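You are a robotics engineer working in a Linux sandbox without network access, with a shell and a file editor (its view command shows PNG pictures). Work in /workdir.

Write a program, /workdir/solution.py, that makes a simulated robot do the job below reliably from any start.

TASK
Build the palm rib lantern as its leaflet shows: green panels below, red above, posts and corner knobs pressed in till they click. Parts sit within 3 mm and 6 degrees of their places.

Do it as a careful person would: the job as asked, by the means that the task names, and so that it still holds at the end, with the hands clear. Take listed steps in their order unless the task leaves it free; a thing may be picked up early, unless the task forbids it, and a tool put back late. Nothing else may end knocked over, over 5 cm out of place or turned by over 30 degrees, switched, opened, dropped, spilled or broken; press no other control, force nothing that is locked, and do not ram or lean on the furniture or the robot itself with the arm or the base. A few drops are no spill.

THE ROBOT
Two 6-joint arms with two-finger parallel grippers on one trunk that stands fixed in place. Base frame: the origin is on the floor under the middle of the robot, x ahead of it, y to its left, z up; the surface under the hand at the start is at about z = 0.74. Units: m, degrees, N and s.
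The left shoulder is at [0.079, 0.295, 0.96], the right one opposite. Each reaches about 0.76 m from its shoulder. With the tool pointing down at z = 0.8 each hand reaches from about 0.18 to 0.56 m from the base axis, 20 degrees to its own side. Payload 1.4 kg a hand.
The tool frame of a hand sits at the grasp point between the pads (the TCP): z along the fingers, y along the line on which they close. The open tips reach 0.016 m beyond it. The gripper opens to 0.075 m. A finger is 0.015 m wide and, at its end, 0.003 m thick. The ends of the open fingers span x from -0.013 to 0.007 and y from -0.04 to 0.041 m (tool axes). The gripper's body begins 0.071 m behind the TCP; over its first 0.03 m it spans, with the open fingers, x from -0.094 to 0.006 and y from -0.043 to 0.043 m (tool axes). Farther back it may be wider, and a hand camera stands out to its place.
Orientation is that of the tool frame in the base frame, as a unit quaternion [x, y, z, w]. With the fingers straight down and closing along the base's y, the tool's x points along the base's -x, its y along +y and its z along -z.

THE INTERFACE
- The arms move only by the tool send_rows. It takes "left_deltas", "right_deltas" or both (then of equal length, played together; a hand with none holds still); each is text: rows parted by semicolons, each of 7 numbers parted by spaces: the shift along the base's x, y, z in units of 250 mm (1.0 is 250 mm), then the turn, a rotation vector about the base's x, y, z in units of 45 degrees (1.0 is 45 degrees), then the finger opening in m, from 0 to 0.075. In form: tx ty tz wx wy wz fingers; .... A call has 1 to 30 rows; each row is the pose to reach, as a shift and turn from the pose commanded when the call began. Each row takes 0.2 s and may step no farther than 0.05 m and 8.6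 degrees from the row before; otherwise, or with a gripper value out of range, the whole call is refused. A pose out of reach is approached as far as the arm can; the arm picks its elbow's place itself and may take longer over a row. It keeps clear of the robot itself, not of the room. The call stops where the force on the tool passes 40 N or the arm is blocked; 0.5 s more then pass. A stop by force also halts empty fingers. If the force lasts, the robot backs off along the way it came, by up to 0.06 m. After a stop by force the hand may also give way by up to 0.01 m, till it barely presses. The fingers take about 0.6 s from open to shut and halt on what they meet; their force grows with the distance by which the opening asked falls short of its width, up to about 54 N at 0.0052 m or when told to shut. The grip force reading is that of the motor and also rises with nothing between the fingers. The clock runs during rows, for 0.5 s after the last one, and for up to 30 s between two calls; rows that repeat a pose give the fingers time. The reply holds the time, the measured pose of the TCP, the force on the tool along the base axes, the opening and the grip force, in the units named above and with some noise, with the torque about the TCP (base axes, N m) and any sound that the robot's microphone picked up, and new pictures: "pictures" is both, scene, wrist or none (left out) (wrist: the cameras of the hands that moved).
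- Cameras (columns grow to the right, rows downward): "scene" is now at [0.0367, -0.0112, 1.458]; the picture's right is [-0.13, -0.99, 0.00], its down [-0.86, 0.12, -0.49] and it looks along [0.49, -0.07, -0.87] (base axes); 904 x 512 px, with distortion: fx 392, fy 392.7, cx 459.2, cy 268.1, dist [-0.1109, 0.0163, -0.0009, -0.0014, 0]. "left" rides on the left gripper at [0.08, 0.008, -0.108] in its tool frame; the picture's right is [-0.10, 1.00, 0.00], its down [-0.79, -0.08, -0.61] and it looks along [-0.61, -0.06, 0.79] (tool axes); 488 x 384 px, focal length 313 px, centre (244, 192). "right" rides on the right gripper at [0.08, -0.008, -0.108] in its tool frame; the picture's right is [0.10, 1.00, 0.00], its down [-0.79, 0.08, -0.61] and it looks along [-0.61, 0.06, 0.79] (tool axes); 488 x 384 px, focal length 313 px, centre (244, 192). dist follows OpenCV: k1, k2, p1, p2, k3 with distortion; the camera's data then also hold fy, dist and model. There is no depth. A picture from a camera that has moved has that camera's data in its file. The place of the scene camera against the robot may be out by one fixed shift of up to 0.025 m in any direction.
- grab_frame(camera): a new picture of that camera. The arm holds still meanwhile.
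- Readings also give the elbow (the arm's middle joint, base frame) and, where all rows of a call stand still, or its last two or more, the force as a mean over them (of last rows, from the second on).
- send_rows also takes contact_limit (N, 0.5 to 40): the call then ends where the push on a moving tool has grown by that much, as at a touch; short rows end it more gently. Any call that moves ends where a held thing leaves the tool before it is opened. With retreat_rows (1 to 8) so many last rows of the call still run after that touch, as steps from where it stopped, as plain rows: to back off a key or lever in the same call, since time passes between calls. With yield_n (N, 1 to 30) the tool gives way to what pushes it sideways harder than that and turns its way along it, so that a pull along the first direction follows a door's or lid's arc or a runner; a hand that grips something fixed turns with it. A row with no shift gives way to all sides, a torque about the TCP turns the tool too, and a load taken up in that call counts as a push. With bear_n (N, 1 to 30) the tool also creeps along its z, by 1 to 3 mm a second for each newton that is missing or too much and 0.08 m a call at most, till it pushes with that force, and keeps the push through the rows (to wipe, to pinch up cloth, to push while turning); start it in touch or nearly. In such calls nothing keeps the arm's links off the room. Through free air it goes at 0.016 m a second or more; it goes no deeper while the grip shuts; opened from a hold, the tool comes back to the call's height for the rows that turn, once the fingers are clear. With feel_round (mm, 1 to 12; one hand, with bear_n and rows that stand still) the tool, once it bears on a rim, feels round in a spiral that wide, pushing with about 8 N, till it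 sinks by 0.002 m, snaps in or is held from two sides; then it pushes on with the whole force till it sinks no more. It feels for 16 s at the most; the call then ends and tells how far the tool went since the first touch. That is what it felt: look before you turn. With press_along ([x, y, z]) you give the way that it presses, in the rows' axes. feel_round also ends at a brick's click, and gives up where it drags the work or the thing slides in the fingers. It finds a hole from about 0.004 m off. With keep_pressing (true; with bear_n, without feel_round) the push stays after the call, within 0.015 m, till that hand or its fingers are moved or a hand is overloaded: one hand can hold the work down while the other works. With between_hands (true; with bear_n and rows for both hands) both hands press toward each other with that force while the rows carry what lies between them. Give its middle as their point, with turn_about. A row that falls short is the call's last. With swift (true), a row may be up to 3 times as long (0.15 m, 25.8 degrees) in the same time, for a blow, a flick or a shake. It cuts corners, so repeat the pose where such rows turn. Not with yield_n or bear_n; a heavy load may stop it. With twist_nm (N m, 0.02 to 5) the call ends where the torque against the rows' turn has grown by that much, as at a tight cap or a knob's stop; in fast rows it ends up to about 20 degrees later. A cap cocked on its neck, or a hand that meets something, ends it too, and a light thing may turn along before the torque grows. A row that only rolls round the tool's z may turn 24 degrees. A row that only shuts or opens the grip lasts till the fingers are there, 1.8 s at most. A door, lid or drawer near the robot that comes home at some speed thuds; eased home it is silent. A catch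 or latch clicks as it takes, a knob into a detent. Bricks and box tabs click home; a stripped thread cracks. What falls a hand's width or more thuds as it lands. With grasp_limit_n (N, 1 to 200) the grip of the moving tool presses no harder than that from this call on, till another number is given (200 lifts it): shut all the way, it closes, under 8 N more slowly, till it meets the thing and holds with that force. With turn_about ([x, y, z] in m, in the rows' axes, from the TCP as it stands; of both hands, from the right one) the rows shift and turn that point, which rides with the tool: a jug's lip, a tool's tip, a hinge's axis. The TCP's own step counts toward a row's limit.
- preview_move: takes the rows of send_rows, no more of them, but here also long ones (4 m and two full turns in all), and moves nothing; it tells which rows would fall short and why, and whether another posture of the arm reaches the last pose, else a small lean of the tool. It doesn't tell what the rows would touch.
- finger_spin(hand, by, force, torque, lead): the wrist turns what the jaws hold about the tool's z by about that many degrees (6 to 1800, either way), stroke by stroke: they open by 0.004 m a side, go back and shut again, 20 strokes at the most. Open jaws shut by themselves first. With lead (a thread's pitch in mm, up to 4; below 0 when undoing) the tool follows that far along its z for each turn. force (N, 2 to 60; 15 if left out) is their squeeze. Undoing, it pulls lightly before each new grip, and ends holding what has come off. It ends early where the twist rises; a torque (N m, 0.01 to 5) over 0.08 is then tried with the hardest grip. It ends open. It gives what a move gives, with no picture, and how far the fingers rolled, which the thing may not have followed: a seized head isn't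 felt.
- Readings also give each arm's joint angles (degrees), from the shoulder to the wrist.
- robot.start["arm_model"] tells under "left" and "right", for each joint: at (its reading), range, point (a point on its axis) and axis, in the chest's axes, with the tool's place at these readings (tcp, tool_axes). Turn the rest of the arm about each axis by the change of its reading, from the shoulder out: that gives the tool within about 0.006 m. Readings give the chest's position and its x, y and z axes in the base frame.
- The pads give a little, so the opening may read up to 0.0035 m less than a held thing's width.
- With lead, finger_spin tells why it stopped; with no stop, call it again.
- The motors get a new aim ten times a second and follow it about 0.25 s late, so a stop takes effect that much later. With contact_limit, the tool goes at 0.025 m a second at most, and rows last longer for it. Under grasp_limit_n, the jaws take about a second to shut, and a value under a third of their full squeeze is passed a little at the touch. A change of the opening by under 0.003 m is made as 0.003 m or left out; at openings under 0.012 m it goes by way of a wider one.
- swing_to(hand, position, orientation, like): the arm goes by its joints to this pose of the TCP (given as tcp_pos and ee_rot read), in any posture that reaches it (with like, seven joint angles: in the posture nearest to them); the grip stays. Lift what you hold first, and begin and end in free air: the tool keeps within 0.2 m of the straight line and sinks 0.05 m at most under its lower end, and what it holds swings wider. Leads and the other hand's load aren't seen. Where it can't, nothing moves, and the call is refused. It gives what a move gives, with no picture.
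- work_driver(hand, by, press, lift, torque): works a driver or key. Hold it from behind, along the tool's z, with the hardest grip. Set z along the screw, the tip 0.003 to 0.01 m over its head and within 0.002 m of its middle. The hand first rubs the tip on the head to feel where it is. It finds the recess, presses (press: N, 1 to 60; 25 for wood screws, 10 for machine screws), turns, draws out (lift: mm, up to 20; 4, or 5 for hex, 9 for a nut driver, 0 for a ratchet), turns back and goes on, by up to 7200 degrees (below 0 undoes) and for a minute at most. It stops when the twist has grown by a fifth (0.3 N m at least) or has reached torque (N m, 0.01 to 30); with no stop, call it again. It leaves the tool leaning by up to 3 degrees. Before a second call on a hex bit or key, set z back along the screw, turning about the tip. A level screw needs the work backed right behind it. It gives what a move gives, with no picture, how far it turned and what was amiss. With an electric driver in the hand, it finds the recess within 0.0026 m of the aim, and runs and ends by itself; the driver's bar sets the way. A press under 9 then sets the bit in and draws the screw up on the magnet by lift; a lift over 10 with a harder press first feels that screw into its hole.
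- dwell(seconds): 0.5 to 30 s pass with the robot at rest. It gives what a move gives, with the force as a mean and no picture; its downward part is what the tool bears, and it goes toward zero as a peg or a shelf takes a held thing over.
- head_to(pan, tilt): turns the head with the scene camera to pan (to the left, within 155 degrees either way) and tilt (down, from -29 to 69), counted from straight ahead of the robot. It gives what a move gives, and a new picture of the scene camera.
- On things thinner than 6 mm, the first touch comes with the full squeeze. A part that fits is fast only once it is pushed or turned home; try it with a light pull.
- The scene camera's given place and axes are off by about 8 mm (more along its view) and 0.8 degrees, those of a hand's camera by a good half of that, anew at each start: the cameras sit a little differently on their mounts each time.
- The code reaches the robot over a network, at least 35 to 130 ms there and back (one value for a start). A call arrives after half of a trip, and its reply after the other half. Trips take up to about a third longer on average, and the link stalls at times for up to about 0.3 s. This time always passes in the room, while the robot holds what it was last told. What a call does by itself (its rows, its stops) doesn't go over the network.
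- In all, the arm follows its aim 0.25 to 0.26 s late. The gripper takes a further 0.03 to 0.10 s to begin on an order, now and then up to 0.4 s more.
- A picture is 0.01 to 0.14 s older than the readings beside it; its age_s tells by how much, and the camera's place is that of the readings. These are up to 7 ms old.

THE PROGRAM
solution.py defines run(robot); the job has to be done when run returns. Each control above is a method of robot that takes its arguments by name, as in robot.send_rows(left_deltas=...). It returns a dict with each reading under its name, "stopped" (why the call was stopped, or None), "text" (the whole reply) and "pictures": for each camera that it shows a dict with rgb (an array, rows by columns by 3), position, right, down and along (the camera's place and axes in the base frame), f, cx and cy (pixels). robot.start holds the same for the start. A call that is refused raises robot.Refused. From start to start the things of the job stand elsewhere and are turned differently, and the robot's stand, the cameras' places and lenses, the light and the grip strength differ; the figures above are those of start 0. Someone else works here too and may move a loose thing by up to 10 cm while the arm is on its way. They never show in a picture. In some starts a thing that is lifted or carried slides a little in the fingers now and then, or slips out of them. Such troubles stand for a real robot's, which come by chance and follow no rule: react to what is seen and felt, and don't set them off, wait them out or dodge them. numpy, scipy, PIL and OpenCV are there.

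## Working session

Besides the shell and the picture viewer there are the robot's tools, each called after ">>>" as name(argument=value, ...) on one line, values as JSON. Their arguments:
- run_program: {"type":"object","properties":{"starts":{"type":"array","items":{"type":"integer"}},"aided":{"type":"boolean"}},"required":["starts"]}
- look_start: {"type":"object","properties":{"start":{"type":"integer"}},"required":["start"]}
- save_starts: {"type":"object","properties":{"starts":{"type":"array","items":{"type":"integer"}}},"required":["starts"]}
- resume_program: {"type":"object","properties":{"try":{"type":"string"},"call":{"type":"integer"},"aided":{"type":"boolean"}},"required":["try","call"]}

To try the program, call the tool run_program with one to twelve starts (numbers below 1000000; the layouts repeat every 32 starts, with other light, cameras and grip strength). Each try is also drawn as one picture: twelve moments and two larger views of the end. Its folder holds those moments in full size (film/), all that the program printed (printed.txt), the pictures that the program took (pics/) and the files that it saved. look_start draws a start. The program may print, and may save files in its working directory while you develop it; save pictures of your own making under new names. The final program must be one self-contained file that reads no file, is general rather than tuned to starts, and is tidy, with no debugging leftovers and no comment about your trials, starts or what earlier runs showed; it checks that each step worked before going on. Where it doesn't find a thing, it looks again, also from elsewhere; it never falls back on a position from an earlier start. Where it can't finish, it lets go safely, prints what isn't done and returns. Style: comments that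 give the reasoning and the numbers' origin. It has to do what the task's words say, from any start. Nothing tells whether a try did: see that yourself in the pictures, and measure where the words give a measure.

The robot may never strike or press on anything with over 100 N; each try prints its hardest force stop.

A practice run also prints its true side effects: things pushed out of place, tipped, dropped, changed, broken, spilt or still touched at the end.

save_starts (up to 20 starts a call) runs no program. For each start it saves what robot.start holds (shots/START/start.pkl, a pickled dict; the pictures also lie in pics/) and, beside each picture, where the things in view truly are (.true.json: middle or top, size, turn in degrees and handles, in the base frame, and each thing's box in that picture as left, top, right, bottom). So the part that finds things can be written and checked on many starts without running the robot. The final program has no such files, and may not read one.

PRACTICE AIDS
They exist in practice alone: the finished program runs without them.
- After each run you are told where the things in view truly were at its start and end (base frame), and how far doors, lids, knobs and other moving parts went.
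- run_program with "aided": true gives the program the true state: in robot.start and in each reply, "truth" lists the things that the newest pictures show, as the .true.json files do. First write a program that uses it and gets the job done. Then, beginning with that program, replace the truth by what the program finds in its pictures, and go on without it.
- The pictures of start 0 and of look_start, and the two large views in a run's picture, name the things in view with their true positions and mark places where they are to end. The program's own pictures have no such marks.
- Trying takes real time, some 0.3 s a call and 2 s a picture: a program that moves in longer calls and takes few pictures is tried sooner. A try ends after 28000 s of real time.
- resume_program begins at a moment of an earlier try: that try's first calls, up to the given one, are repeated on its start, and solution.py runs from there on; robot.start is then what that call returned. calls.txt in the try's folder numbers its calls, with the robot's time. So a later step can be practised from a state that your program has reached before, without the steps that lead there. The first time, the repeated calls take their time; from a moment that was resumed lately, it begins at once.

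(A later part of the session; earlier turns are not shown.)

```bash
cd /workdir && cat src/p4*.py src/p5*.py
```

```text
# ---------------------------------------------------------------------------- the world's model

class Estimate:
    """Something with unknowns in the filter; slots says where they lie in its state."""

    def __init__(self, world, deviations):
        self.world = world
        self.slots = slice(len(world.covariance), len(world.covariance) + len(deviations))
        world.covariance = np.pad(world.covariance, (0, len(deviations)))
        world.estimates.append(self)
        self.loosen(deviations)

    def loosen(self, deviations):
        self.world.covariance[self.slots, self.slots] += np.diag(np.square(deviations))

    def forget(self, deviations):
        self.world.covariance[self.slots] = self.world.covariance[:, self.slots] = 0
        self.loosen(deviations)


class Thing(Estimate):
    """A rigid thing that rides on its parent: a rack, the base, a hand, a finger's arm or nothing."""

    def __init__(self, world, kind, local, deviations, parent=None):
        super().__init__(world, deviations)
        self.kind, self.local, self.parent = kind, local, parent
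        world.things.append(self)

    @property
    def pose(self):
        return self.local if self.parent is None else self.parent.pose @ self.local

    def jacobian(self):
        """(6, states): the twist of the pose, about the base origin, per error of the state."""
        out = np.zeros((6, len(self.world.covariance))) if self.parent is None else self.parent.jacobian()
        out[:, self.slots] += adjoint(self.pose)
        return out

    def correct(self, change):
        self.local = self.local @ nudge(change)

    def hand_over(self, parent):
        """Gives the thing another parent, and keeps what is known of where it is."""
        pose, before = self.pose, self.jacobian()
        change = np.eye(len(self.world.covariance))
        change[self.slots] = adjoint(inverse(pose)) @ (before if parent is None else before - parent.jacobian())
        self.world.covariance = change @ self.world.covariance @ change.T
        self.parent, self.local = parent, pose if parent is None else inverse(parent.pose) @ pose

    def loosen_about(self, frame, deviations):
        """Allows for a further twist, with these deviations in the axes of the given pose."""
        root = adjoint(inverse(self.pose) @ frame) * deviations
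        self.world.covariance[self.slots, self.slots] += root @ root.T

    def put(self, parent, local, deviations):
        self.parent, self.local = parent, local
        self.forget(deviations)


class Camera(Estimate):
    """A camera whose given pose is off by an unknown twist; it rides on an arm or on the head."""

    def __init__(self, world, deviations, arm=None):
        super().__init__(world, deviations)
        self.arm, self.error, self.given = arm, np.eye(4), np.eye(4)

    @property
    def pose(self):
        pose = self.given @ self.error
        return pose if self.arm is None else self.arm.pose @ pose

    def jacobian(self):
        out = np.zeros((6, len(self.world.covariance))) if self.arm is None else self.arm.jacobian()
        out[:, self.slots] += adjoint(self.pose)
        return out

    def correct(self, change):
        self.error = self.error @ nudge(change)


class Linkage(Estimate):
    """Where an arm's tool truly is.

    Each true joint angle is its reading plus an offset, a sag that grows with the load, backlash
    on the side that it came from, and a small drift that fades as the arm moves on.  The arm's
    stand also leans and sits a little off.  The priors are the spread seen in calibrations.
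    """

    SAG, BACKLASH = np.array([0, 0.05, 0.05, 0.5, 0.6, 0]), np.array([0.12, 0.02, 0, 0.01, 0.01, 0.02])
    DRIFT = np.array([0.04, 0.04, 0.04, 0.06, 0.06, 0.06])
    DEVIATIONS = np.r_[[1.8, 1, 1, 2.5, 2.5, 2.5], [0, 0.08, 0.08, 0.3, 0.5, 0], [0.05] + [0.03] * 5, DRIFT,
                       spread(4 * MM, [0.7, 0.7, 0])]

    def __init__(self, world, side):
        super().__init__(world, self.DEVIATIONS)
        self.side, self.sign = side, SIDES[side]
        self.errors = np.r_[np.zeros(6), self.SAG, self.BACKLASH, np.zeros(6)]
        self.shoulder = self.leaning = shift(*SHOULDER * [1, self.sign, 1])
        self.read, self.slack = None, np.zeros(6)
        self.camera = Camera(world, spread([3.2 * MM, 3.2 * MM, 6.5 * MM], 0.27), self)
        self.fingers = [Thing(world, kind, np.eye(4), np.zeros(6), self) for kind in FINGERS.values()]

    def error_terms(self, joints, slack):
        return np.hstack([np.eye(6), np.diag(gravity_torques(self.sign, joints)), np.diag(slack), np.eye(6)])

    def reading_for(self, joints):
        return joints - self.error_terms(joints, np.zeros(6)) @ self.errors

    def pose_at(self, joints):
        return self.stand @ tool_pose(self.sign, joints)

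    def joints_at(self, pose):
        return joints_for(self.sign, inverse(self.stand) @ pose)

    def as_read(self, joints):
        """Like reading_for(), but rough and for many postures at once."""
        return joints - self.joints + self.read

    def room(self, joints):
        """Degrees left to the nearest end of a joint's range, which holds for its reading."""
        return joint_room(self.as_read(joints))

    def correct(self, change):
        self.errors = self.errors + change[:24]
        self.leaning = self.leaning @ nudge(change[24:])
        self.stand = self.leaning @ inverse(self.shoulder)
        self.joints = self.read + self.error_terms(self.read, self.slack) @ self.errors
        self.pose = self.pose_at(self.joints)

    def jacobian(self):
        out = np.zeros((6, len(self.world.covariance)))
        by_joint = adjoint(self.stand) @ joint_twists(self.sign, self.joints)
        out[:, self.slots] = np.c_[by_joint @ np.radians(self.error_terms(self.read, self.slack)), adjoint(self.leaning)]
        return out

    def take_readings(self, reply):
        self.opening = reply[self.side + "_opening"]
        for side, finger in zip(FINGERS, self.fingers):
            finger.local = shift(y=side * self.opening / 2)
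        axes = Rotation.from_quat(reply[self.side + "_ee_rot"]).as_matrix()
        self.take_pose(reply[self.side + "_tcp_pos"], axes, np.delete(reply[self.side + "_joint angles"], 2))

    def take_pose(self, position, axes, coarse_joints):
        """The joints are worked out from the tool's pose, which is given with more digits."""
        self.read_pose = shift(*position)
        self.read_pose[:3, :3] = axes
        read = joints_for(self.sign, self.read_pose)
        if not joint_room(read) > -5:
            read = coarse_joints
        if self.read is not None:
            moved = read - self.read
            self.slack = np.clip(self.slack - moved / self.BACKLASH[0], -1, 1)
            self.fade(np.exp(-np.maximum(np.abs(moved) - 0.12, 0).sum() / 25))  # 0.12: the readings' rounding
        self.read = read
        self.correct(np.zeros(30))

    def fade(self, kept, deviations=DRIFT):
        """Keeps only this share of what was known of the drift."""
        drift, kept = slice(self.slots.start + 18, self.slots.start + 24), kept * np.ones(6)
        self.errors = self.errors * np.r_[np.ones(18), kept]
        self.world.covariance[drift] *= kept[:, None]
        self.world.covariance[:, drift] *= kept
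        self.world.covariance[drift, drift] += np.diag((1 - kept ** 2) * deviations ** 2)


class World:
    """One extended Kalman filter over the robot's errors and the poses of all things."""

    # What the shapes' models and the pictures' edges cannot be trusted below.
    FLOOR = np.diag(spread(0.15 * MM, 0.08) ** 2)

    def __init__(self):
        self.covariance, self.estimates, self.things = np.zeros((0, 0)), [], []
        self.rng = np.random.default_rng(0)

    def relative(self, thing, other):
        """Jacobian and covariance of a thing's twist, in its own axes, against something else."""
        jacobian = adjoint(inverse(thing.pose)) @ (thing.jacobian() - other.jacobian())
        return jacobian, jacobian @ self.covariance @ jacobian.T

    def steer(self, thing, other, twist, information, pull):
        """Moves all estimates to agree with a sighting of the thing, off by about this twist against
        the other.  Returns by how much the covariance may shrink for it."""
        measured = inverse(other.pose) @ thing.pose @ nudge(twist)
        total = np.zeros(len(self.covariance))
        for _ in range(3):  # the first errors are degrees, too large for one linear step
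            jacobian, covariance = self.relative(thing, other)
            gain = self.covariance @ jacobian.T @ np.linalg.inv(np.eye(6) + information @ (covariance + self.FLOOR))
            left = twist_of(inverse(thing.pose) @ other.pose @ measured)
            change = gain @ (pull + information @ (left + jacobian @ total - twist)) - total
            total += change
            for estimate in self.estimates:
                estimate.correct(change[estimate.slots])
        return gain @ information @ (jacobian @ self.covariance)

    def absorb(self, *sighting):
        shrunk = self.covariance - self.steer(*sighting)
        self.covariance = (shrunk + shrunk.T) / 2

    def snapshot(self):
        return self.covariance.copy(), [dict(vars(estimate)) for estimate in self.estimates]

    def restore(self, snapshot):
        self.covariance = snapshot[0].copy()
        for estimate, fields in zip(self.estimates, snapshot[1]):
            vars(estimate).update(fields)

    def observe(self, thing, picture, camera, enough=0.55, doubt=np.inf):
        """Fits a thing in a picture and learns from it if enough of its edges fit.

        Returns the share that fits, or None if too little of the thing should be in view, or if its
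        edges are more pixels in doubt than given.
        """
        outline = Outline(thing, self.things, picture, camera.pose)
        covariance = self.relative(thing, camera)[1] + self.FLOOR
        if not outline.telling() or outline.doubt(covariance) > doubt:
            return None
        seen, twist = inverse(camera.pose) @ thing.pose, np.zeros(6)
        if outline.doubt(covariance) > 1.5 and outline.bold.sum() >= 4:
            twist = outline.search(picture, seen, covariance, self.rng)
            # What hides what is worked out anew, with all else moved as that find suggests.
            before, firm = self.snapshot(), np.linalg.inv(self.FLOOR)
            self.steer(thing, camera, twist, firm, firm @ twist)
            outline = Outline(thing, self.things, picture, camera.pose)
            self.restore(before)
            if not outline.telling():
                return None
        twist, information, pull, share = outline.fit(picture, seen, covariance, twist)
        if twist @ np.linalg.solve(covariance, twist) > 60:  # far beyond what was thought possible
            share = 0.0
        if share >= enough:
            self.absorb(thing, camera, twist, information, pull)
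        return share

    def evidence(self, thing, picture, camera):
        """How much more the picture's colours are as with the thing than as without it, from -1 to 1.

        None if it would make next to no difference.
        """
        cloud, eye = thing.kind.cloud, camera.pose[:3, 3]
        points = carry(thing.pose, cloud + 0.2 * (cloud.mean(0) - cloud))
        way, own, _ = first_hits([thing], eye, points)
        other_way, other, _ = first_hits([known for known in self.things if known is not thing], eye, points)
        other, seen = np.where(other < 0, BLUE, other), carry(inverse(camera.pose), points)
        tells = (way < other_way) & (own != other) & picture.shows(picture.project(seen))
        tells &= ~behind_balls(picture.blinds, eye, points)
        if tells.mean() < 0.1:
            return None
        with_it, without = picture.shares_at(seen[tells], own[tells], other[tells])
        return (with_it - without).mean()

    def locate(self, thing, rests, picture, camera, area, enough=0.55, shunned=()):
        """Looks all over the area, but for the shunned places, for a thing on the table; True if it is there."""
        before = self.snapshot()
        known = [other for other in self.things if other is not thing]
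        tried = []
        guesses = [(score, pose) for score, pose in propose(thing.kind, rests, picture, camera.pose, known, area)
                   if score > 0.25 and all(length(pose[:3, 3] - place) > 0.015 for place in shunned)]
        for score, pose in guesses[:4]:
            # The guess says where it is for this camera; where it is on the table is left open.
            level = adjoint(inverse(pose) @ shift(*pose[:3, 3]))
            thing.put(None, pose, np.zeros(6))
            self.covariance[thing.slots, thing.slots] = level @ np.diag(on_table(0.1, 4 * bool(thing.kind.turns)) ** 2) @ level.T
            back = np.linalg.inv(level)
            self.absorb(thing, camera, np.zeros(6), back.T @ np.diag([1, 1, 0, 0, 0, 0]) @ back / (4 * MM) ** 2, np.zeros(6))
            share = self.observe(thing, picture, camera)
            if share is None:  # mostly hidden, so the colours alone must do
                share = 0.55 * (score > 0.6)
            if share >= enough:
                tried.append((share + score, self.snapshot()))
            self.restore(before)
        if tried:
            self.restore(max(tried, key=lambda pair: pair[0])[1])
        return bool(tried)


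def on_table(metres, degrees):
    """Deviations of a thing that stands on the table, so can only slide and turn."""
    return spread([metres, metres, 0.1 * MM], [0.05, 0.05, degrees])


def upright(kind):
    """The ways in which a kind can stand, in steps of 7.5 degrees."""
    return turn("z", np.arange(-180, 180, 7.5) / kind.turns)[::kind.turns] if kind.turns else np.eye(4)[None]


# -------------------------------------------------------------------------------------- motion

def between(start, end, shares):
    """Poses on the straight way from one pose to another."""
    poses = shift(*(start[:3, 3] + np.outer(shares, end[:3, 3] - start[:3, 3])).T)
    whole = Rotation.from_matrix(end[:3, :3] @ start[:3, :3].T).as_rotvec()
    poses[:, :3, :3] = Rotation.from_rotvec(np.outer(shares, whole)).as_matrix() @ start[:3, :3]
    return poses


def ease(share):
    return 0.15 * share + 0.85 * share ** 2 * (3 - 2 * share)


def step_sizes(poses):
    """Metres and degrees from each pose to the next."""
    steps = twist_of(inverse(poses[:-1]) @ poses[1:])
    return length(steps[:, :3]), np.degrees(length(steps[:, 3:]))


class Arm(Linkage):
    """Moves one arm by true poses: it plans round the things and undoes the readings' errors."""

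    # Swung out to the side, clear of the scene camera's view and of the other arm.
    PARKED = np.array([-60.0, -10, 100, 80, 90, 0])
    # Shoulder, elbow and wrist with the hand drawn up high over all things.
    RAISED = np.array([-8.0, 75, 75])
    # Shoulder and elbow are shaken against each other, so that the tool itself hardly moves.
    SHAKE = np.array([1, 1, -1, 1, 1, 1])
    # N m per radian, from the torques read against the joints' lag while pressing.
    STIFFNESS = np.array([80, 80, 80, 10, 10, 10])

    def __init__(self, bench, side):
        super().__init__(bench, side)
        self.bench, self.other, self.held, self.held_width = bench, None, None, 0.0
        self.take_readings(bench.robot.start)
        self.camera.given = inverse(self.read_pose) @ Picture(bench.robot.start["pictures"][side]).given
        self.command, self.grip, self.astray = self.read_pose, self.opening, False
        self.lead = np.zeros(6)  # how far the joints' command has been found to need to run ahead
        self.stops = []  # the tool's poses at which it has been stopped; later plans shun them

    # ---- room

    def gaps(self, joints, opening=None, skip=(), load=None, others=None, higher=0.0):
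        """The least gap to anything, for each row of true joint angles and with the arm so much higher.

        load is a kind and its pose in the tool frame, to be carried along.  others are the postures
        of the other arm to allow for, if not the present one.
        """
        joints = np.atleast_2d(joints)
        hand = bare = hand_balls(self.sign, self.opening if opening is None else opening)
        if load:
            hand = np.vstack([hand, np.c_[carry(load[1], load[0].cloud), np.zeros(len(load[0].cloud))]])
        links = link_balls(self.sign, joints)
        points = np.concatenate([carry(self.pose_at(joints), hand[:, :3]), carry(self.stand, links[:, :10, :3])], 1)
        flat = np.asfortranarray(points.reshape(-1, 3) + higher * Z)
        deck = DECK.gaps(self.stand, flat)
        gaps = np.minimum(flat[:, 2] - TABLE, deck)
        for thing in self.world.things:
            if len(thing.kind.blocks) and thing not in skip and thing is not self.held:
                gaps = np.minimum(gaps, thing.kind.gaps(thing.pose, flat))
        gaps = (gaps.reshape(len(joints), -1) - np.r_[hand[:, 3], links[0, :10, 3]]).min(1)
        close = deck.reshape(len(joints), -1)[:, :len(bare)].min(1) < FAR
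        if close.any():
            read = carry(tool_pose(self.sign, self.as_read(joints[close])), bare[:, :3]) + higher * Z
            read = KEEP_OUT.gaps(np.eye(4), read.reshape(-1, 3)).reshape(close.sum(), -1) - bare[:, 3]
            gaps[close] = np.minimum(gaps[close], read.min(1) - KEEP_OUT_GAP)
        return np.minimum(gaps, self.apart(joints, others))

    def apart(self, joints, others=None):
        """The gap to the other arm alone."""
        links = link_balls(self.sign, joints)
        others = link_balls(self.other.sign, self.other.joints if others is None else others).reshape(-1, 4)
        gaps = length(links[:, :, None, :3] - others[:, :3]) - links[:, :, None, 3] - others[:, 3]
        return np.minimum(gaps.min((1, 2)) - 0.005, FAR)

    def blinds(self):
        """Balls over all of the arm but the fingers, whose shape is known better."""
        hand = hand_balls(self.sign, 0.0)
        hand = np.vstack([hand[hand[:, 3] > 0], np.array(box([-80, -45, -10], [-35, 0, 35], [-88], [25])) * MM])
        links = link_balls(self.sign, self.joints)[:10]
        return np.vstack([np.c_[carry(self.pose, hand[:, :3]), hand[:, 3]], links])

    def load(self):
        return self.held and (self.held.kind, self.held.local)

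    def route(self, goal, margin):
        """Corners of a way in joint space to the goal that keeps the margin, except near its ends."""
        start = self.joints
        ends = self.gaps([start, goal], load=self.load())
        places = self.pose_at(np.array([start, goal]))[:, :3, 3]

        def clear(a, b):
            path = a + np.outer(np.linspace(0, 1, 2 + int(np.abs(b - a).max() / 1.5)), b - a)
            away = length(self.pose_at(path)[:, None, :3, 3] - places)
            needed = np.minimum((ends - 1.5 * MM + 0.15 * away).min(1), margin)
            return all((self.gaps(path[k::5], load=self.load()) >= needed[k::5]).all() for k in (2, 0, 3, 1, 4) if k < len(path))

        def onward(tree):
            """Steps to try from a tree of ways: up from its root at first, then at random from any end."""
            root = tree[0][0]
            for k in (1, 2, 3, 4):
                yield tree[0], self.joints_at(shift(z=0.04 * k) @ self.pose_at(root))
                yield tree[0], np.r_[root[0], root[1:4] + k / 4 * (self.RAISED - root[1:4]), root[4:]]
            for _ in range(120):
                way = tree[rng.integers(len(tree))]
                step = rng.normal(0, [20, 12, 15, 20, 15, 25]) + np.r_[0, (self.RAISED - way[-1][1:4]) / 2, 0, 0]
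                yield way, way[-1] + rng.uniform(0.15, 1) * step

        def straightened(corners):
            for k in range(len(corners) - 1, 1, -1):
                if clear(corners[0], corners[k]):
                    return [corners[k]] + straightened(corners[k:])
            return corners[1:2] and corners[1:2] + straightened(corners[1:])

        if clear(start, goal):
            return [goal]
        outs, ins, rng = [[start]], [[goal]], self.world.rng
        for steps in zip(onward(outs), onward(ins)):
            for (way, end), tree, others in zip(steps, (outs, ins), (ins, outs)):
                if self.room(end) > 1 and clear(way[-1], end):
                    tree.append(way + [end])
                    for other in sorted(others, key=lambda other: length(other[-1] - end))[:3]:
                        if clear(end, other[-1]):
                            out, into = (tree[-1], other) if tree is outs else (other, tree[-1])
                            return straightened(out + into[::-1])
        if margin > 0.015:
            return self.route(goal, margin / 2)
        raise Trouble(f"no clear way for the {self.side} arm")

    # ---- moves

    def send(self, poses, grip=None, pressing=False, **options):
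        """Plays commanded poses as rows.  Only a hand that is pressing may be stopped on the way."""
        self.grip = float(np.clip(self.grip if grip is None else grip, 0, 0.075))
        for first in range(0, len(poses), 30):
            part = np.array(poses[first:first + 30])
            turns = Rotation.from_matrix(part[:, :3, :3] @ self.command[:3, :3].T).as_rotvec(degrees=True)
            rows = np.c_[(part[:, :3, 3] - self.command[:3, 3]) / 0.25, turns / 45, np.full(len(part), self.grip)]
            text = "; ".join(" ".join(f"{value:.6f}" for value in row) for row in rows)
            reply = self.bench.call("send_rows", **{self.side + "_deltas": text}, **options)
            self.command = part[-1]
            stopped = reply["stopped"] or any("reach" in key for key in reply) and "out of reach"
            if stopped:
                # Where the robot has left its command is not told; it lies near the reading.
                self.command, self.astray, self.lead = self.read_pose, True, np.zeros(6)
                self.other.astray |= bool(reply["stopped"])
                break
        self.check_hold()
        self.other.check_hold()
        if stopped and not pressing:
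            self.stops.append(self.pose)
            raise Trouble(f"the {self.side} arm did not get all the way ({stopped})")

    def check_hold(self):
        # The pads give, so the opening reads up to 3.5 mm under the width.
        if self.held and not -4 * MM < self.opening - self.held_width < 2 * MM:
            part, self.held = self.held, None
            part.hand_over(None)
            self.bench.lose(part)
            raise Trouble(f"the fingers stand {self.opening / MM:.0f} mm apart, so do not hold the {part.kind.name}")

    def regain(self):
        """Ties the command to a known pose again, which only swing_to takes.  Needs free air."""
        if self.astray:
            self.bench.call("swing_to", hand=self.side, position=self.command[:3, 3].tolist(),
                            orientation=Rotation.from_matrix(self.command[:3, :3]).as_quat().tolist())
            self.astray = False

    def command_for(self, joints):
        if self.room(joints) < -5:
            raise Trouble(f"out of the {self.side} arm's reach")
        return tool_pose(self.sign, self.reading_for(joints) + self.lead)

    def travel(self, goal, margin=0.03, grip=None):
        """Goes to these true joint angles through free air."""
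        self.regain()
        self.lead = np.zeros(6)
        start, poses = joints_for(self.sign, self.command), []
        for corner in self.route(goal, margin):
            corner = self.reading_for(corner)
            for count in itertools.count(2):
                # Easing in and out, and a pause at each corner, keep the lagging arm on its way.
                share = np.linspace(0, 1, count)
                leg = tool_pose(self.sign, start + np.outer(ease(share), corner - start))
                metres, degrees = step_sizes(leg)
                if metres.max() < 0.046 and degrees.max() < 8.2 and metres[-1] < 0.012:
                    break
            start, poses = corner, poses + list(leg[1:]) + [leg[-1]]
        # For half a second after a brisk stop the hand can be degrees from its reading.
        self.send(poses + poses[-1:] * 2, grip)

    def glide(self, pose, step=0.01, **options):
        """Goes straight to a true pose, by so many metres a row."""
        end = self.command_for(self.joints_at(pose))
        metres, degrees = step_sizes(np.array([self.command, end]))
        count = int(max(metres[0] / step, degrees[0] / 4)) + 1
        self.send(between(self.command, end, ease(np.r_[1:count + 1, count, count] / count)), **options)

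    def set_grip(self, opening, **options):
        self.send([self.command] * 2, grip=opening, **options)

    def miss(self, pose, points):
        """How far points of the tool are from where they would be at this pose; height counts less."""
        return length((carry(self.pose, points) - carry(pose, points)) * [1, 1, 0.4]).max()

    def strain(self, force):
        """How far the joints' commands must run ahead for the tool to push with this force.

        The wrist is so soft that a command straight down would bend it and shove the work aside.
        """
        wrench = np.r_[force, np.cross(self.read_pose[:3, 3], force)]
        return np.degrees(joint_twists(self.sign, self.read).T @ wrench / self.STIFFNESS)

    def pulse(self, force):
        """Pushes with a force that swells and ebbs in one call; a strained arm at rest counts as blocked."""
        swell = np.r_[1:11, 10:-1:-1, 0] / 10
        joints = joints_for(self.sign, self.command) + np.outer(swell, self.strain(force))
        self.send(tool_pose(self.sign, joints), pressing=True)

    def shiver(self, poses, amplitudes, push=0.0):
        """Goes along true poses with the joints' commands shaken to and fro by so many degrees, and
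        bearing down with so many newtons.

        Friction holds each joint up to 0.6 degrees short of its command.  A shake of that size frees
        them all and hardly shows at the tool.
        """
        joints = self.joints_at(poses)
        if self.room(joints).min() < -5:
            raise Trouble(f"out of the {self.side} arm's reach")
        shake = np.outer(amplitudes * np.resize([1, 1, -1, -1], len(poses)), self.SHAKE)
        joints = joints + self.reading_for(joints[-1]) - joints[-1] + self.lead + self.strain(-push * Z)
        self.send(tool_pose(self.sign, np.vstack([joints + shake, joints[-1]])))
        # The shake leaves the backlash somewhere in the middle.
        self.slack = np.zeros(6)
        self.fade([0.7, 0.9, 0.9, 0.9, 0.9, 0.9], np.maximum(self.DRIFT, 0.7 * self.BACKLASH))
        self.correct(np.zeros(30))

    def settle(self, pose, points, within, tries=4):
        """Brings the tool to a true pose close by.  Every move ends with a chance error of about half
        a millimetre, so only a part of what a dying shake leaves is added to the next command."""
        for attempt in range(tries):
            if self.miss(pose, points) < within:
                return
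            if attempt:
                self.lead = np.clip(self.lead + 0.4 * (self.joints_at(pose) - self.joints), -0.5, 0.5)
            elif self.miss(pose, points) > 0.006:
                self.glide(pose)
            self.shiver(np.array([pose] * 28), np.linspace(0.7, 0.1, 28))

    def park(self):
        if np.abs(self.joints - self.PARKED).max() > 8:
            self.travel(self.PARKED)
```

```bash
cd /workdir && cat src/p6*.py
```

```text
# ------------------------------------------------------------------------- looking at the bench

AREA = ((0.14, 0.80), (-0.72, 0.62))  # all of the table that the hands can reach
# How far the parts may stand off the middle of their slots.
IN_SLOT = {PANEL_RACK: spread([1 * MM, 0.6 * MM, 0.1 * MM], [1.2, 0.1, 0.3]), POST_RACK: spread(0.3 * MM, 0.3)}


class Bench(World):
    """The robot at its table: it finds the kit, calibrates the arms and keeps track of all parts."""

    def __init__(self, robot):
        super().__init__()
        self.robot = robot
        self.arms = [Arm(self, side) for side in SIDES]
        self.arms[0].other, self.arms[1].other = self.arms[::-1]
        # The scene camera's stated errors, with the lean of the robot's stand on top.
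        self.head = Camera(self, spread([15 * MM, 15 * MM, 20 * MM], 1.1))
        self.parts = []  # all that lies on the table or stands in a rack, and the racks
        self.lost = []  # those that are not where they were thought to be
        self.empty_places = []  # where a close look has shown no thing of a kind, whatever the scene camera says
        self.sounds, self.faults = [], []
        self.wall = self.overview = self.shots = None
        self.base = self.add(BASE)
        self.lose(self.base)

    def call(self, name, **arguments):
        reply = getattr(self.robot, name)(**arguments)
        for arm in self.arms:
            if arm.side + "_tcp_pos" in reply:
                arm.take_readings(reply)
        self.sounds.append(reply.get("heard", ""))
        return reply

    def park(self):
        """Swings the hands aside, the outer one first; one that holds a part only if something is missing."""
        for arm in sorted(self.arms, key=lambda arm: -arm.pose[1, 3] * arm.sign):
            if not arm.held or self.lost:
                arm.park()

    def take_picture(self, camera):
        name = "scene" if camera is self.head else camera.arm.side
        picture = Picture(self.call("grab_frame", camera=name)["pictures"][name])
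        if camera is self.head:
            camera.given = picture.given
        else:  # a picture's axes are given more finely than the tool's, but its place has an offset of its own
            camera.arm.take_pose(camera.arm.read_pose[:3, 3], (picture.given @ inverse(camera.given))[:3, :3], camera.arm.read)
        picture.blinds = np.vstack([arm.blinds() for arm in self.arms if arm is not camera.arm])
        return picture

    def look(self, cameras, *wanted):
        """Takes pictures and fits the things to them, the large and steady ones first.

        Returns for each of the wanted things whether it is there, or None where it is hidden.
        A thing is believed to have shifted or gone only after a pause and a second look.
        """
        steady = [thing for thing in self.of_kind(BASE, FRAME, POST_RACK, PANEL_RACK) if not isinstance(thing.parent, Arm)]
        first = [thing for thing in wanted if thing.kind in FINGERS.values() or thing in steady]
        for again in (False, True):
            self.shots = [(self.take_picture(camera), camera) for camera in cameras]
            before, found = self.snapshot(), {}
            for thing in dict.fromkeys(first + steady + list(wanted)):
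                if thing in self.things and thing in wanted:
                    found[thing] = self.recognise(thing)
                elif thing in self.things:
                    # A corner of a thing that was not aimed at is easily mistaken, so it is not searched for.
                    self.fit_shots(thing, enough=0.8, doubt=4)
            if again or not {"shifted", "gone"} & set(found.values()):
                return [None if found.get(thing) is None else found[thing] != "gone" for thing in wanted]
            self.restore(before)
            self.call("dwell", seconds=1)

    def fit_shots(self, thing, **options):
        return np.array([self.observe(thing, *shot, **options) for shot in self.shots], float)

    def mishaps(self, thing):
        """Moves a thing's estimate, in turn, to each of the ways in which it may have shifted."""
        before, holder = self.snapshot(), thing.parent
        held = isinstance(holder, Arm)
        if held or holder is self.base:
            # A post's long edges fit wherever it has slid to, so each height is tried by itself.
            for slide in np.arange(0, 0.031, 0.005):
                self.restore(before)
                if held:
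                    pads = holder.pose @ shift(*GRIP_POINT)
                    thing.local = shift(*-slide * pads[2, :3] * [1, 0, 1]) @ thing.local
                    thing.loosen_about(pads, spread([3 * MM, 0.4 * MM, 3 * MM], [2, 6, 2]))
                else:  # a part in the lantern is guided, so can only stand too high
                    thing.local = shift(z=slide + 0.005) @ thing.local
                    thing.loosen(spread([0, 0, 2.5 * MM], 0))
                yield
        else:
            (holder or thing).loosen_about(shift(*thing.pose[:3, 3]), on_table(0.012, 8))
            yield

    def recognise(self, thing):
        """Fits a thing in the last pictures: it is 'there', 'shifted' or 'gone', or hidden (None)."""
        before, height = self.snapshot(), thing.pose[2, 3]
        shares = self.fit_shots(thing)
        shown = ~np.isnan(shares)
        if not shown.any():
            return None
        held, share = isinstance(thing.parent, Arm), shares[shown].mean()
        # Pale wood before pale wood shows half of its edges; an empty place shows a third at the most.
        best = max(share + 0.08, 0.7), "there" if shares[shown].max() >= 0.4 else "gone", self.snapshot()
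        if share < (0.92 if held else 0.8) and thing in self.parts:
            self.restore(before)
            if self.vouched_for(thing):
                return "there"
            for _ in self.mishaps(thing):
                share = np.nan_to_num(self.fit_shots(thing))[shown].mean()
                if share > best[0] and (held or thing.pose[2, 3] > height - 4 * MM):
                    best = share, "shifted", self.snapshot()
            self.restore(best[2])
        return best[1]

    def vouched_for(self, thing):
        """Whether a base, of which only a sliver may show, has its posts or its frame where they belong."""
        witnesses = [part for part in self.things if part.parent is thing and part.kind in (POST, FRAME)]
        return thing is self.base and any((self.fit_shots(part, enough=2, doubt=4) > 0.85).any() for part in witnesses)

    def of_kind(self, *kinds):
        return [thing for thing in self.parts if thing.kind in kinds]

    def add(self, kind, local=np.eye(4), deviations=np.zeros(6), parent=None):
        self.parts.append(Thing(self, kind, local, deviations, parent))
        return self.parts[-1]

    def lose(self, thing):
        if thing not in self.lost:
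            self.lost.append(thing)
            self.things.remove(thing)

    def free_slots(self, kind):
        """The racks' empty slots that suit a kind of part, as (rack, pose in it)."""
        holder, slots = (POST_RACK, POST_SLOTS) if kind is POST else (PANEL_RACK, PANEL_SLOTS * (kind in PANELS.values()))
        return [(rack, slot) for rack in self.of_kind(holder) if rack not in self.lost for slot in slots
                if all(length(thing.local[:3, 3] - slot[:3, 3]) > 0.02 for thing in self.things if thing.parent is rack)]

    def back_in_rack(self, part, picture, camera):
        """Whether a lost part shows in a slot of its rack; it is then no longer lost."""
        for rack, slot in self.free_slots(part.kind):
            if (self.evidence(SimpleNamespace(kind=part.kind, pose=rack.pose @ slot), picture, camera) or 0) > 0.25:
                part.put(rack, slot, IN_SLOT[rack.kind])
                self.things.append(part)
                self.lost.remove(part)
                return True
        return False

    def search_picture(self, picture, camera, area=AREA, clear_only=False):
        """Looks for lost things on the table, turned as nearly as can be as they were.

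        Up to three quarters of a thing's edges can fit on another thing, so clear finds come first.
        """
        for enough, thing in itertools.product([0.85] if clear_only else [0.85, 0.55], self.lost[:]):
            if thing not in self.lost or self.back_in_rack(thing, picture, camera):
                continue
            kind, contents = thing.kind, [part for part in self.things if part.parent is thing]
            shunned = [place for missed, place in self.empty_places if missed is kind and camera is self.head]
            others = self.things = [other for other in self.things if other not in contents] + [thing]
            thing.kind = filled(kind, [(part.kind, part.local) for part in contents])
            rests = turn("z", yaw_of(thing.pose)) @ upright(kind)
            found = self.locate(thing, rests, picture, camera, area, enough, shunned)
            thing.kind, self.things = kind, others[:None if found else -1] + contents
            if found:
                self.lost.remove(thing)

    def survey(self):
        """Finds the kit with the scene camera, with both arms out of the way."""
        self.park()
        self.call("head_to", pan=0, tilt=62)
        picture = self.overview = self.take_picture(self.head)
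        rack = self.find_rack(PANEL_RACK, PANELS[GREEN], PANEL_SLOTS, picture)
        for slot in PANEL_SLOTS:
            self.add(self.weave(rack.pose @ slot, picture), slot, IN_SLOT[PANEL_RACK], rack)
        rack = self.find_rack(POST_RACK, POST, POST_SLOTS, picture)
        for slot in POST_SLOTS:
            self.add(POST, slot, IN_SLOT[POST_RACK], rack)
        for kind in [FRAME, ROOF, CUP, CANDLE] + [KNOB] * 4:
            self.lose(self.add(kind))
        self.search_picture(picture, self.head, clear_only=True)
        self.fence(picture)
        Thing(self, DECK_FRONT, np.eye(4), np.zeros(6))  # no sooner: the camera's place was too little known

    def find_rack(self, kind, contents, slots, picture):
        rack = self.add(filled(kind, [(contents, slot) for slot in slots]))
        if not self.locate(rack, upright(kind), picture, self.head, AREA):
            raise Trouble(f"the {kind.name} is not to be seen")
        rack.kind = kind
        return rack

    def weave(self, pose, picture):
        """The kind of the panel at this pose, by the colour of its weave."""
        points = carry(inverse(self.head.pose) @ pose, np.array(box(range(-36, 37, 4), [0], range(26, 44, 3))) * MM)
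        green, red = (share.mean() for share in picture.shares_at(points, GREEN, RED))
        if max(green, red) < 0.15:
            raise Trouble("a slot of the panel rack shows no weave")
        return PANELS[GREEN if green > red else RED]

    def fence(self, picture):
        """Puts a wall where the bare table ends behind the kit: at the leaflet and at others' things.

        The table is scanned along rays from under the camera, as that is where tall things seem to lie.
        """
        xs, slopes, eye = np.arange(0.38, 0.90, 0.005), np.arange(-1.0, 1.0, 0.012), self.head.pose[:3, 3]
        ys = eye[1] + np.outer(xs - eye[0], slopes)
        points = carry(inverse(self.head.pose), shift(xs[:, None], ys, TABLE)[..., :3, 3])
        layers = np.stack([picture.shares[BLUE], 1.0 - picture.covered(self.things, self.head.pose)])
        blue, shown = picture.shares_at(points, 0, 1, layers=layers)
        strange, found = shown * (1 - blue), np.full(len(slopes), len(xs) - 1)
        for i in range(len(xs) - 14, 3, -1):
            found[(blue[i - 4:i].mean(0) > 0.5) & (strange[i:i + 14].mean(0) > 0.85)] = i
        # The leaflet's foot is missed at its corners and behind the posts, so an end also counts
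        # for 6 cm to either side, unless the table is seen to go on there.
        nearest = [found[max(j - 7, 0):j + 8].min() for j in range(len(slopes))]
        ends = [i if strange[i:i + 5, j].max() > 0.75 or blue[i:i + 10, j].mean() < 0.25 else found[j]
                for j, i in enumerate(nearest)]
        blocks, first = [], 0
        for j in range(1, len(slopes) + 1):
            if j == len(slopes) or np.ptp(ends[first:j + 1]) > 2:
                i = min(ends[first:j])
                x, span = xs[i] / MM, (ys[i, first] / MM - 4, ys[i, j - 1] / MM + 4)
                if x < 820:  # the leaflet leans back by more than 25 degrees
                    blocks += [block((x, x + 100), span, (0, 60)), block((x + 25, x + 125), span, (60, 280))]
                first = j
        kind = obstacle("wall", blocks or [block((900, 1000), (-600, 600), (0, 280))])
        self.wall = self.wall or Thing(self, kind, shift(z=TABLE), np.zeros(6))
        self.wall.kind = kind

    def bare(self, points, ignoring=()):
        """Whether the last overview shows bare table at the points, or one of the ignored things."""
        picture = self.overview
        layers = np.maximum(picture.shares[BLUE], cv2.dilate(picture.covered(ignoring, self.head.pose), np.ones((5, 5))))
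        return picture.shares_at(carry(inverse(self.head.pose), points), 0, layers=layers[None])[0] > 0.5

    def views(self, arm, target, distances, pitches=(-15, 45), aside=0.0, count=400):
        """Random true joint angles from which the arm's camera sees the target clear of the fingers."""
        def draw(low, high):
            return self.rng.uniform(low, high, count)

        heading = np.degrees(np.arctan2(target[1] - arm.sign * SHOULDER[1], target[0] - SHOULDER[0]))
        axes = pointing(heading + draw(-65, 65), draw(*pitches)) @ turn("x", draw(-15, 15))
        mount = arm.camera.given @ arm.camera.error
        # The fingers fill the picture's lower half, so the target is put about 14 degrees above its middle.
        rays = np.c_[draw(-aside, aside), -0.25 + draw(0, aside / 2), np.ones(count)]
        aims = carry(mount, draw(*distances)[:, None] * unit(rays))
        joints = arm.joints_at(shift(*target) @ axes @ shift(*-aims.T))
        return joints[arm.room(joints) > 8]

    def calibrate(self, arm):
        """Shows the arm's camera the large parts from postures as unlike as can be."""
        arm.other.park()
        targets = [thing for thing in self.of_kind(BASE, FRAME, POST_RACK, PANEL_RACK) if thing not in self.lost
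                   and (thing.kind is BASE or arm.sign * thing.pose[1, 3] > 0)]
        targets.sort(key=lambda thing: thing.kind is not BASE)
        visited, seen = [], 0
        for target in (targets * 14)[:14]:
            # At first the hand may be 4 cm from where it is thought to be.
            margin = 0.055 if seen < 2 else 0.03
            views = self.views(arm, target.pose[:3, 3] + 0.02 * Z, (0.2, 0.3))
            novelty = np.min([length(views - joints) for joints in visited], 0) if visited else -length(views[:, 4:] - [90, 0])
            views = views[np.argsort(-novelty)[:60]]
            views = views[arm.gaps(views) >= margin] if len(views) else views
            if not len(views):
                continue
            visited.append(views[0])
            try:
                arm.travel(views[0], margin)
            except Trouble as trouble:
                print(f"Trouble: {trouble}.")
                continue
            self.shots = [(self.take_picture(arm.camera), arm.camera)]
            # The fingers, seen a few times, tie the camera to the tool.
            for finger in arm.fingers * (seen < 3):
                self.fit_shots(finger)
            # All else rests on these fits, so only good ones are learnt from.
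            if self.fit_shots(target, enough=0.85)[0] >= 0.85:
                seen += 1
                for thing in self.of_kind(BASE, FRAME, POST_RACK, PANEL_RACK):
                    if thing is not target and thing not in self.lost:
                        self.fit_shots(thing, enough=0.85, doubt=4)
                if seen >= 3:
                    self.search_picture(*self.shots[0], clear_only=True)
            if seen == 7:
                break
        if seen < 5:
            raise Trouble(f"the {arm.side} hand's camera does not find the kit")
```

```bash
cd /workdir && cat src/p7*.py
```

```text
# ------------------------------------------------------------------------------ choosing a grip

STANDOFF = 0.085  # from this far back the open hand's camera sees a part whole


def holds(points, pitches, best_pitch, width, play, cost=0.0):
    """A family of grips: the tool's poses in the part's frame, their costs, widths and openings.

    points are where on the part the pads may close, across its y axis, with the fingers pitched as
    in pointing(); best_pitch is the pitch that suits the part's seat.  width lies between the pads,
    and play is how much wider they open.  Sizes are given in millimetres.
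    """
    rows = np.array([(*point, pitch, rank) for rank, point in enumerate(points) for pitch in pitches], float)
    return (shift(*rows[:, :3].T * MM) @ pointing(0, rows[:, 3]) @ shift(*-GRIP_POINT),
            cost + np.minimum(((rows[:, 3] - best_pitch) / 15) ** 2, 12) + 0.2 * rows[:, 4],
            np.full(len(rows), width * MM), np.full(len(rows), (width + play) * MM))


class Handling:
    """How a kind of part is held and put in.

    The shutting pads may tip it on its edge by one of the leans, which adds to the hand's reach.
    It is first brought to hover over its seat's mouth, higher than it can have slid down between
    the pads, and may be let go as far over the seat as one of the drops.
    """

    def __init__(self, *families, squeeze=200, leans=(0,), hover=18, drops=(0,)):
        self.grips, self.costs, self.widths, self.openings = map(np.concatenate, zip(*families))
        self.squeeze, self.hover, self.drops = squeeze, hover * MM, np.array(drops) * MM
        self.leans = shift(z=15 * MM) @ turn("x", leans) @ shift(z=-15 * MM)
        self.lean_costs = np.abs(leans) / 5


# At 22 degrees the hand follows a lower panel farthest down between the posts.
PANEL_HOLDS = holds([(0, 0, 53)], range(-10, 61, 5), 22, 6, 22)
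HANDLING = {
    # The base is too wide for the hand, which takes it between the recess and an outer face.
    BASE: Handling(holds([(0, 49.2, 27.5), (0, -49.2, 27.5)], range(0, 41, 5), 12, 51.6, 14)),
    # Where there is no room round the cup, its wall is pinched; the flat pads span 2 mm of its curve.
    CUP: Handling(holds([(0, 0, 20)], range(-45, 56, 5), 12, 44.6, 20),
                  holds([(0, 19.8, 20), (0, -19.8, 20)], range(0, 41, 10), 20, 5, 14, cost=8),
                  squeeze=12, leans=(0, 10, -10), drops=(0, 3)),
    CANDLE: Handling(holds([(0, 0, 35)], range(-45, 66, 5), 12, 36, 20), squeeze=25, leans=(0, 10, -10)),
    # At 10 degrees the fingertips are right under the wrist, which is best for pressing.
    POST: Handling(holds([(0, 0, 105), (0, 0, 92), (0, 0, 120)], range(0, 71, 5), 12, 18, 16), hover=36),
    # The rack's slots let a panel lean by 9 degrees, and each degree adds 4 mm to the reach.
    PANELS[GREEN]: Handling(PANEL_HOLDS, leans=(0, 7, -7), drops=range(0, 50, 8)),
    PANELS[RED]: Handling(PANEL_HOLDS, leans=(0, 7, -7), drops=range(0, 20, 8)),
    FRAME: Handling(holds([(0, 57.35, 10.5), (0, -57.35, 10.5)], range(-10, 41, 5), 8, 35.3, 22)),
    # Grips off the middle are for a knob that stands close behind a rack, or at the end of the reach.
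    # There the camera all but touches the table, and the centre of the knob's dome is kept 2.5 mm
    # inside the pads' ends, from which it would be squeezed out.
    KNOB: Handling(holds([(0, 0, 13), (0, 0, 16), (0, 0, 19)], range(-45, 51, 5), 12, 20.6, 18),
                   holds([(4, 0, 17)], range(0, 41, 5), 12, 20.6, 18, cost=2),
                   holds([(-2.5, 0, 17), (-1, 0, 19), (0.5, 0, 21)], range(50, 57), 12, 20.6, 11, cost=1),
                   leans=(0, 10, -10, 20, -20, 25, -25, 30, -30), drops=(0, 3, 6)),
    ROOF: Handling(holds([(0, 0, 42)], range(-45, 61, 5), 12, 21, 24)),
}


class Seat:
    """A place for a part, on a parent or on the table.  entry is how far over it the part first
    meets something."""

    def __init__(self, parent, local, entry=0.0):
        self.parent, self.local, self.entry = parent, local, entry

    @property
    def pose(self):
        return self.local if self.parent is None else self.parent.pose @ self.local


def spins(kind):
    """The turns that leave a kind of part as it was."""
    return turn("z", np.arange(0, 360, 360 / (kind.turns or 24)))


def backed(tool, distances):
    return tool[..., None, :, :] @ shift(z=-np.asarray(distances))


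def raised(tool, heights):
    return shift(z=heights) @ tool[..., None, :, :]


def posture_costs(arm, paths):
    """For paths (..., n, 4, 4) of the tool: small where all joints stay far from their ends."""
    joints = arm.joints_at(paths)
    room = arm.room(joints).min(-1)
    twisted = np.nan_to_num((joints[..., 0, 4] - 90) ** 2 / 50 ** 2 + joints[..., 0, 5] ** 2 / 110 ** 2)
    costs = np.where(room > 1, (np.maximum(22 - room, 0) / 10) ** 2 + twisted, np.inf)
    for stop in arm.stops:
        # The squared difference of two sets of axes is about twice the squared angle between them.
        unlike = (((paths - stop)[..., :3, :] / [0.4, 0.4, 0.4, 0.03]) ** 2).sum((-1, -2)).min(-1)
        costs = costs + 5 * np.exp(-unlike / 2)
    return costs


def gap_cost(gap):
    """The hand arrives within about 2 mm, so less room than that is no room."""
    return np.inf if gap < 2.5 * MM else (max(0.012 - gap, 0) / 0.006) ** 2


def cheapest(bounds, extra, limit=np.inf):
    """The least of bound + extra(index) over an array of bounds, with its index and extra's result."""
    best = (limit, None, None)
    for flat in np.argsort(bounds, axis=None):
        index = np.unravel_index(flat, bounds.shape)
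        if bounds[index] >= best[0] - 0.15:
            break
        cost, result = extra(index, best[0] - bounds[index])
        if bounds[index] + cost < best[0]:
            best = (bounds[index] + cost, index, result)
    return best


def choose(arms, part, seats, limit=np.inf, turning=True):
    """The best way to take a part and put it on one of the seats, or None if none is under the limit.

    A plan holds the part, the arm, the tool's pose in the part's frame before the pads shut (take)
    and after (grip), the seat as given (goal) and as turned for this grip, and how high over it the
    part is let go.  Without turning, the part ends on the seat as it is given.  A part that is held
    keeps its grip.
    """
    handling, turns = HANDLING[part.kind], spins(part.kind)
    top = seats[0].entry + handling.hover
    grips, costs, widths, held = handling.grips, handling.costs, handling.widths, isinstance(part.parent, Arm)
    if held:
        arms, grips, costs, widths = [part.parent], inverse(part.local)[None], np.zeros(1), [part.parent.held_width]
    elif not turning:
        grips, costs, turns = np.vstack(turns[:, None] @ grips), np.tile(costs, len(turns)), turns[:1]
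    tipped = np.vstack(turns @ handling.leans[:, None])
    takes = part.pose @ tipped @ grips[:, None]
    puts = (np.array([seat.pose for seat in seats])[:, None] @ turns)[None] @ grips[:, None, None]
    ways_in = backed(takes, np.linspace(0, STANDOFF, 5))
    ways_up = raised(takes, [0.015, 0.035])
    ways_down = raised(puts, np.linspace(0, top, 4))
    take_bounds = np.array([posture_costs(arm, np.concatenate([ways_in, ways_up], -3)) for arm in arms])
    take_bounds = np.zeros((1, 1, 1)) if held else take_bounds + np.repeat(handling.lean_costs, len(turns))
    put_bounds = np.array([posture_costs(arm, ways_down) for arm in arms])

    def both_ends(index, limit):
        arm, grip = arms[index[0]], index[1]
        width, opening = widths[grip % len(widths)], handling.openings[grip % len(widths)]

        def gap(poses, opening, skip=()):
            """Brushing what lies under the hand does no harm, so room below it counts fourfold."""
            joints = arm.joints_at(poses)
            least = arm.gaps(joints, opening, skip, others=arm.PARKED).min() if arm.room(joints).min() > 0 else 0.0
            if not 0 < least < 0.012:
                return least
            return min(4 * least, arm.gaps(joints, opening, skip, others=arm.PARKED, higher=9 * MM).min())

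        def take_cost(k, _):
            if held:
                return 0.0, None
            cost = gap_cost(gap(ways_in[grip][k], opening, [part]))
            return cost + gap_cost(gap(ways_up[grip][k], width, [part])) / 4 if cost < np.inf else cost, None

        def put_cost(k, _):
            best = (np.inf, 0.0)
            for drop in handling.drops:
                if drop / 0.02 < best[0]:
                    tool = shift(z=drop) @ puts[grip][k]
                    path = np.vstack([raised(tool, np.linspace(0, top - drop, 6)), backed(tool, [0.02, 0.04])])
                    best = min(best, (drop / 0.02 + gap_cost(gap(path, width + 8 * MM, [part])), drop))
            return best

        def sifted(bounds, poses, opening):
            """Rules out, all at once, the poses at which the hand would be inside something."""
            bounds, left = bounds.copy(), bounds < limit + bounds.min()
            if left.any():
                bounds[left] += np.where(arm.gaps(arm.joints_at(poses[left]), opening, [part], others=arm.PARKED) > 0, 0, np.inf)
            return bounds

        bounds = take_bounds[index] if held else sifted(take_bounds[index], takes[grip], opening)
        take, spin, _ = cheapest(bounds, take_cost, limit + take_bounds[index].min())
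        if spin is None:
            return np.inf, None
        bounds = sifted(put_bounds[index], shift(z=handling.drops[-1]) @ puts[grip], width + 8 * MM)
        put, where, drop = cheapest(bounds, put_cost, limit + put_bounds[index].min())
        if where is None:
            return np.inf, None
        goal, turned = seats[where[0]], turns[spin[0] % len(turns)]
        plan = SimpleNamespace(part=part, arm=arm, take=tipped[spin] @ grips[grip], grip=turned @ grips[grip], goal=goal,
                               seat=Seat(goal.parent, goal.local @ turns[where[1]] @ inverse(turned), goal.entry), drop=drop,
                               width=width, opening=opening)
        return take + put - take_bounds[index].min() - put_bounds[index].min(), plan

    cost, _, plan = cheapest(costs + take_bounds.min(2) + put_bounds.min((2, 3)), both_ends, limit)
    if plan:
        plan.cost = cost
    return plan
```

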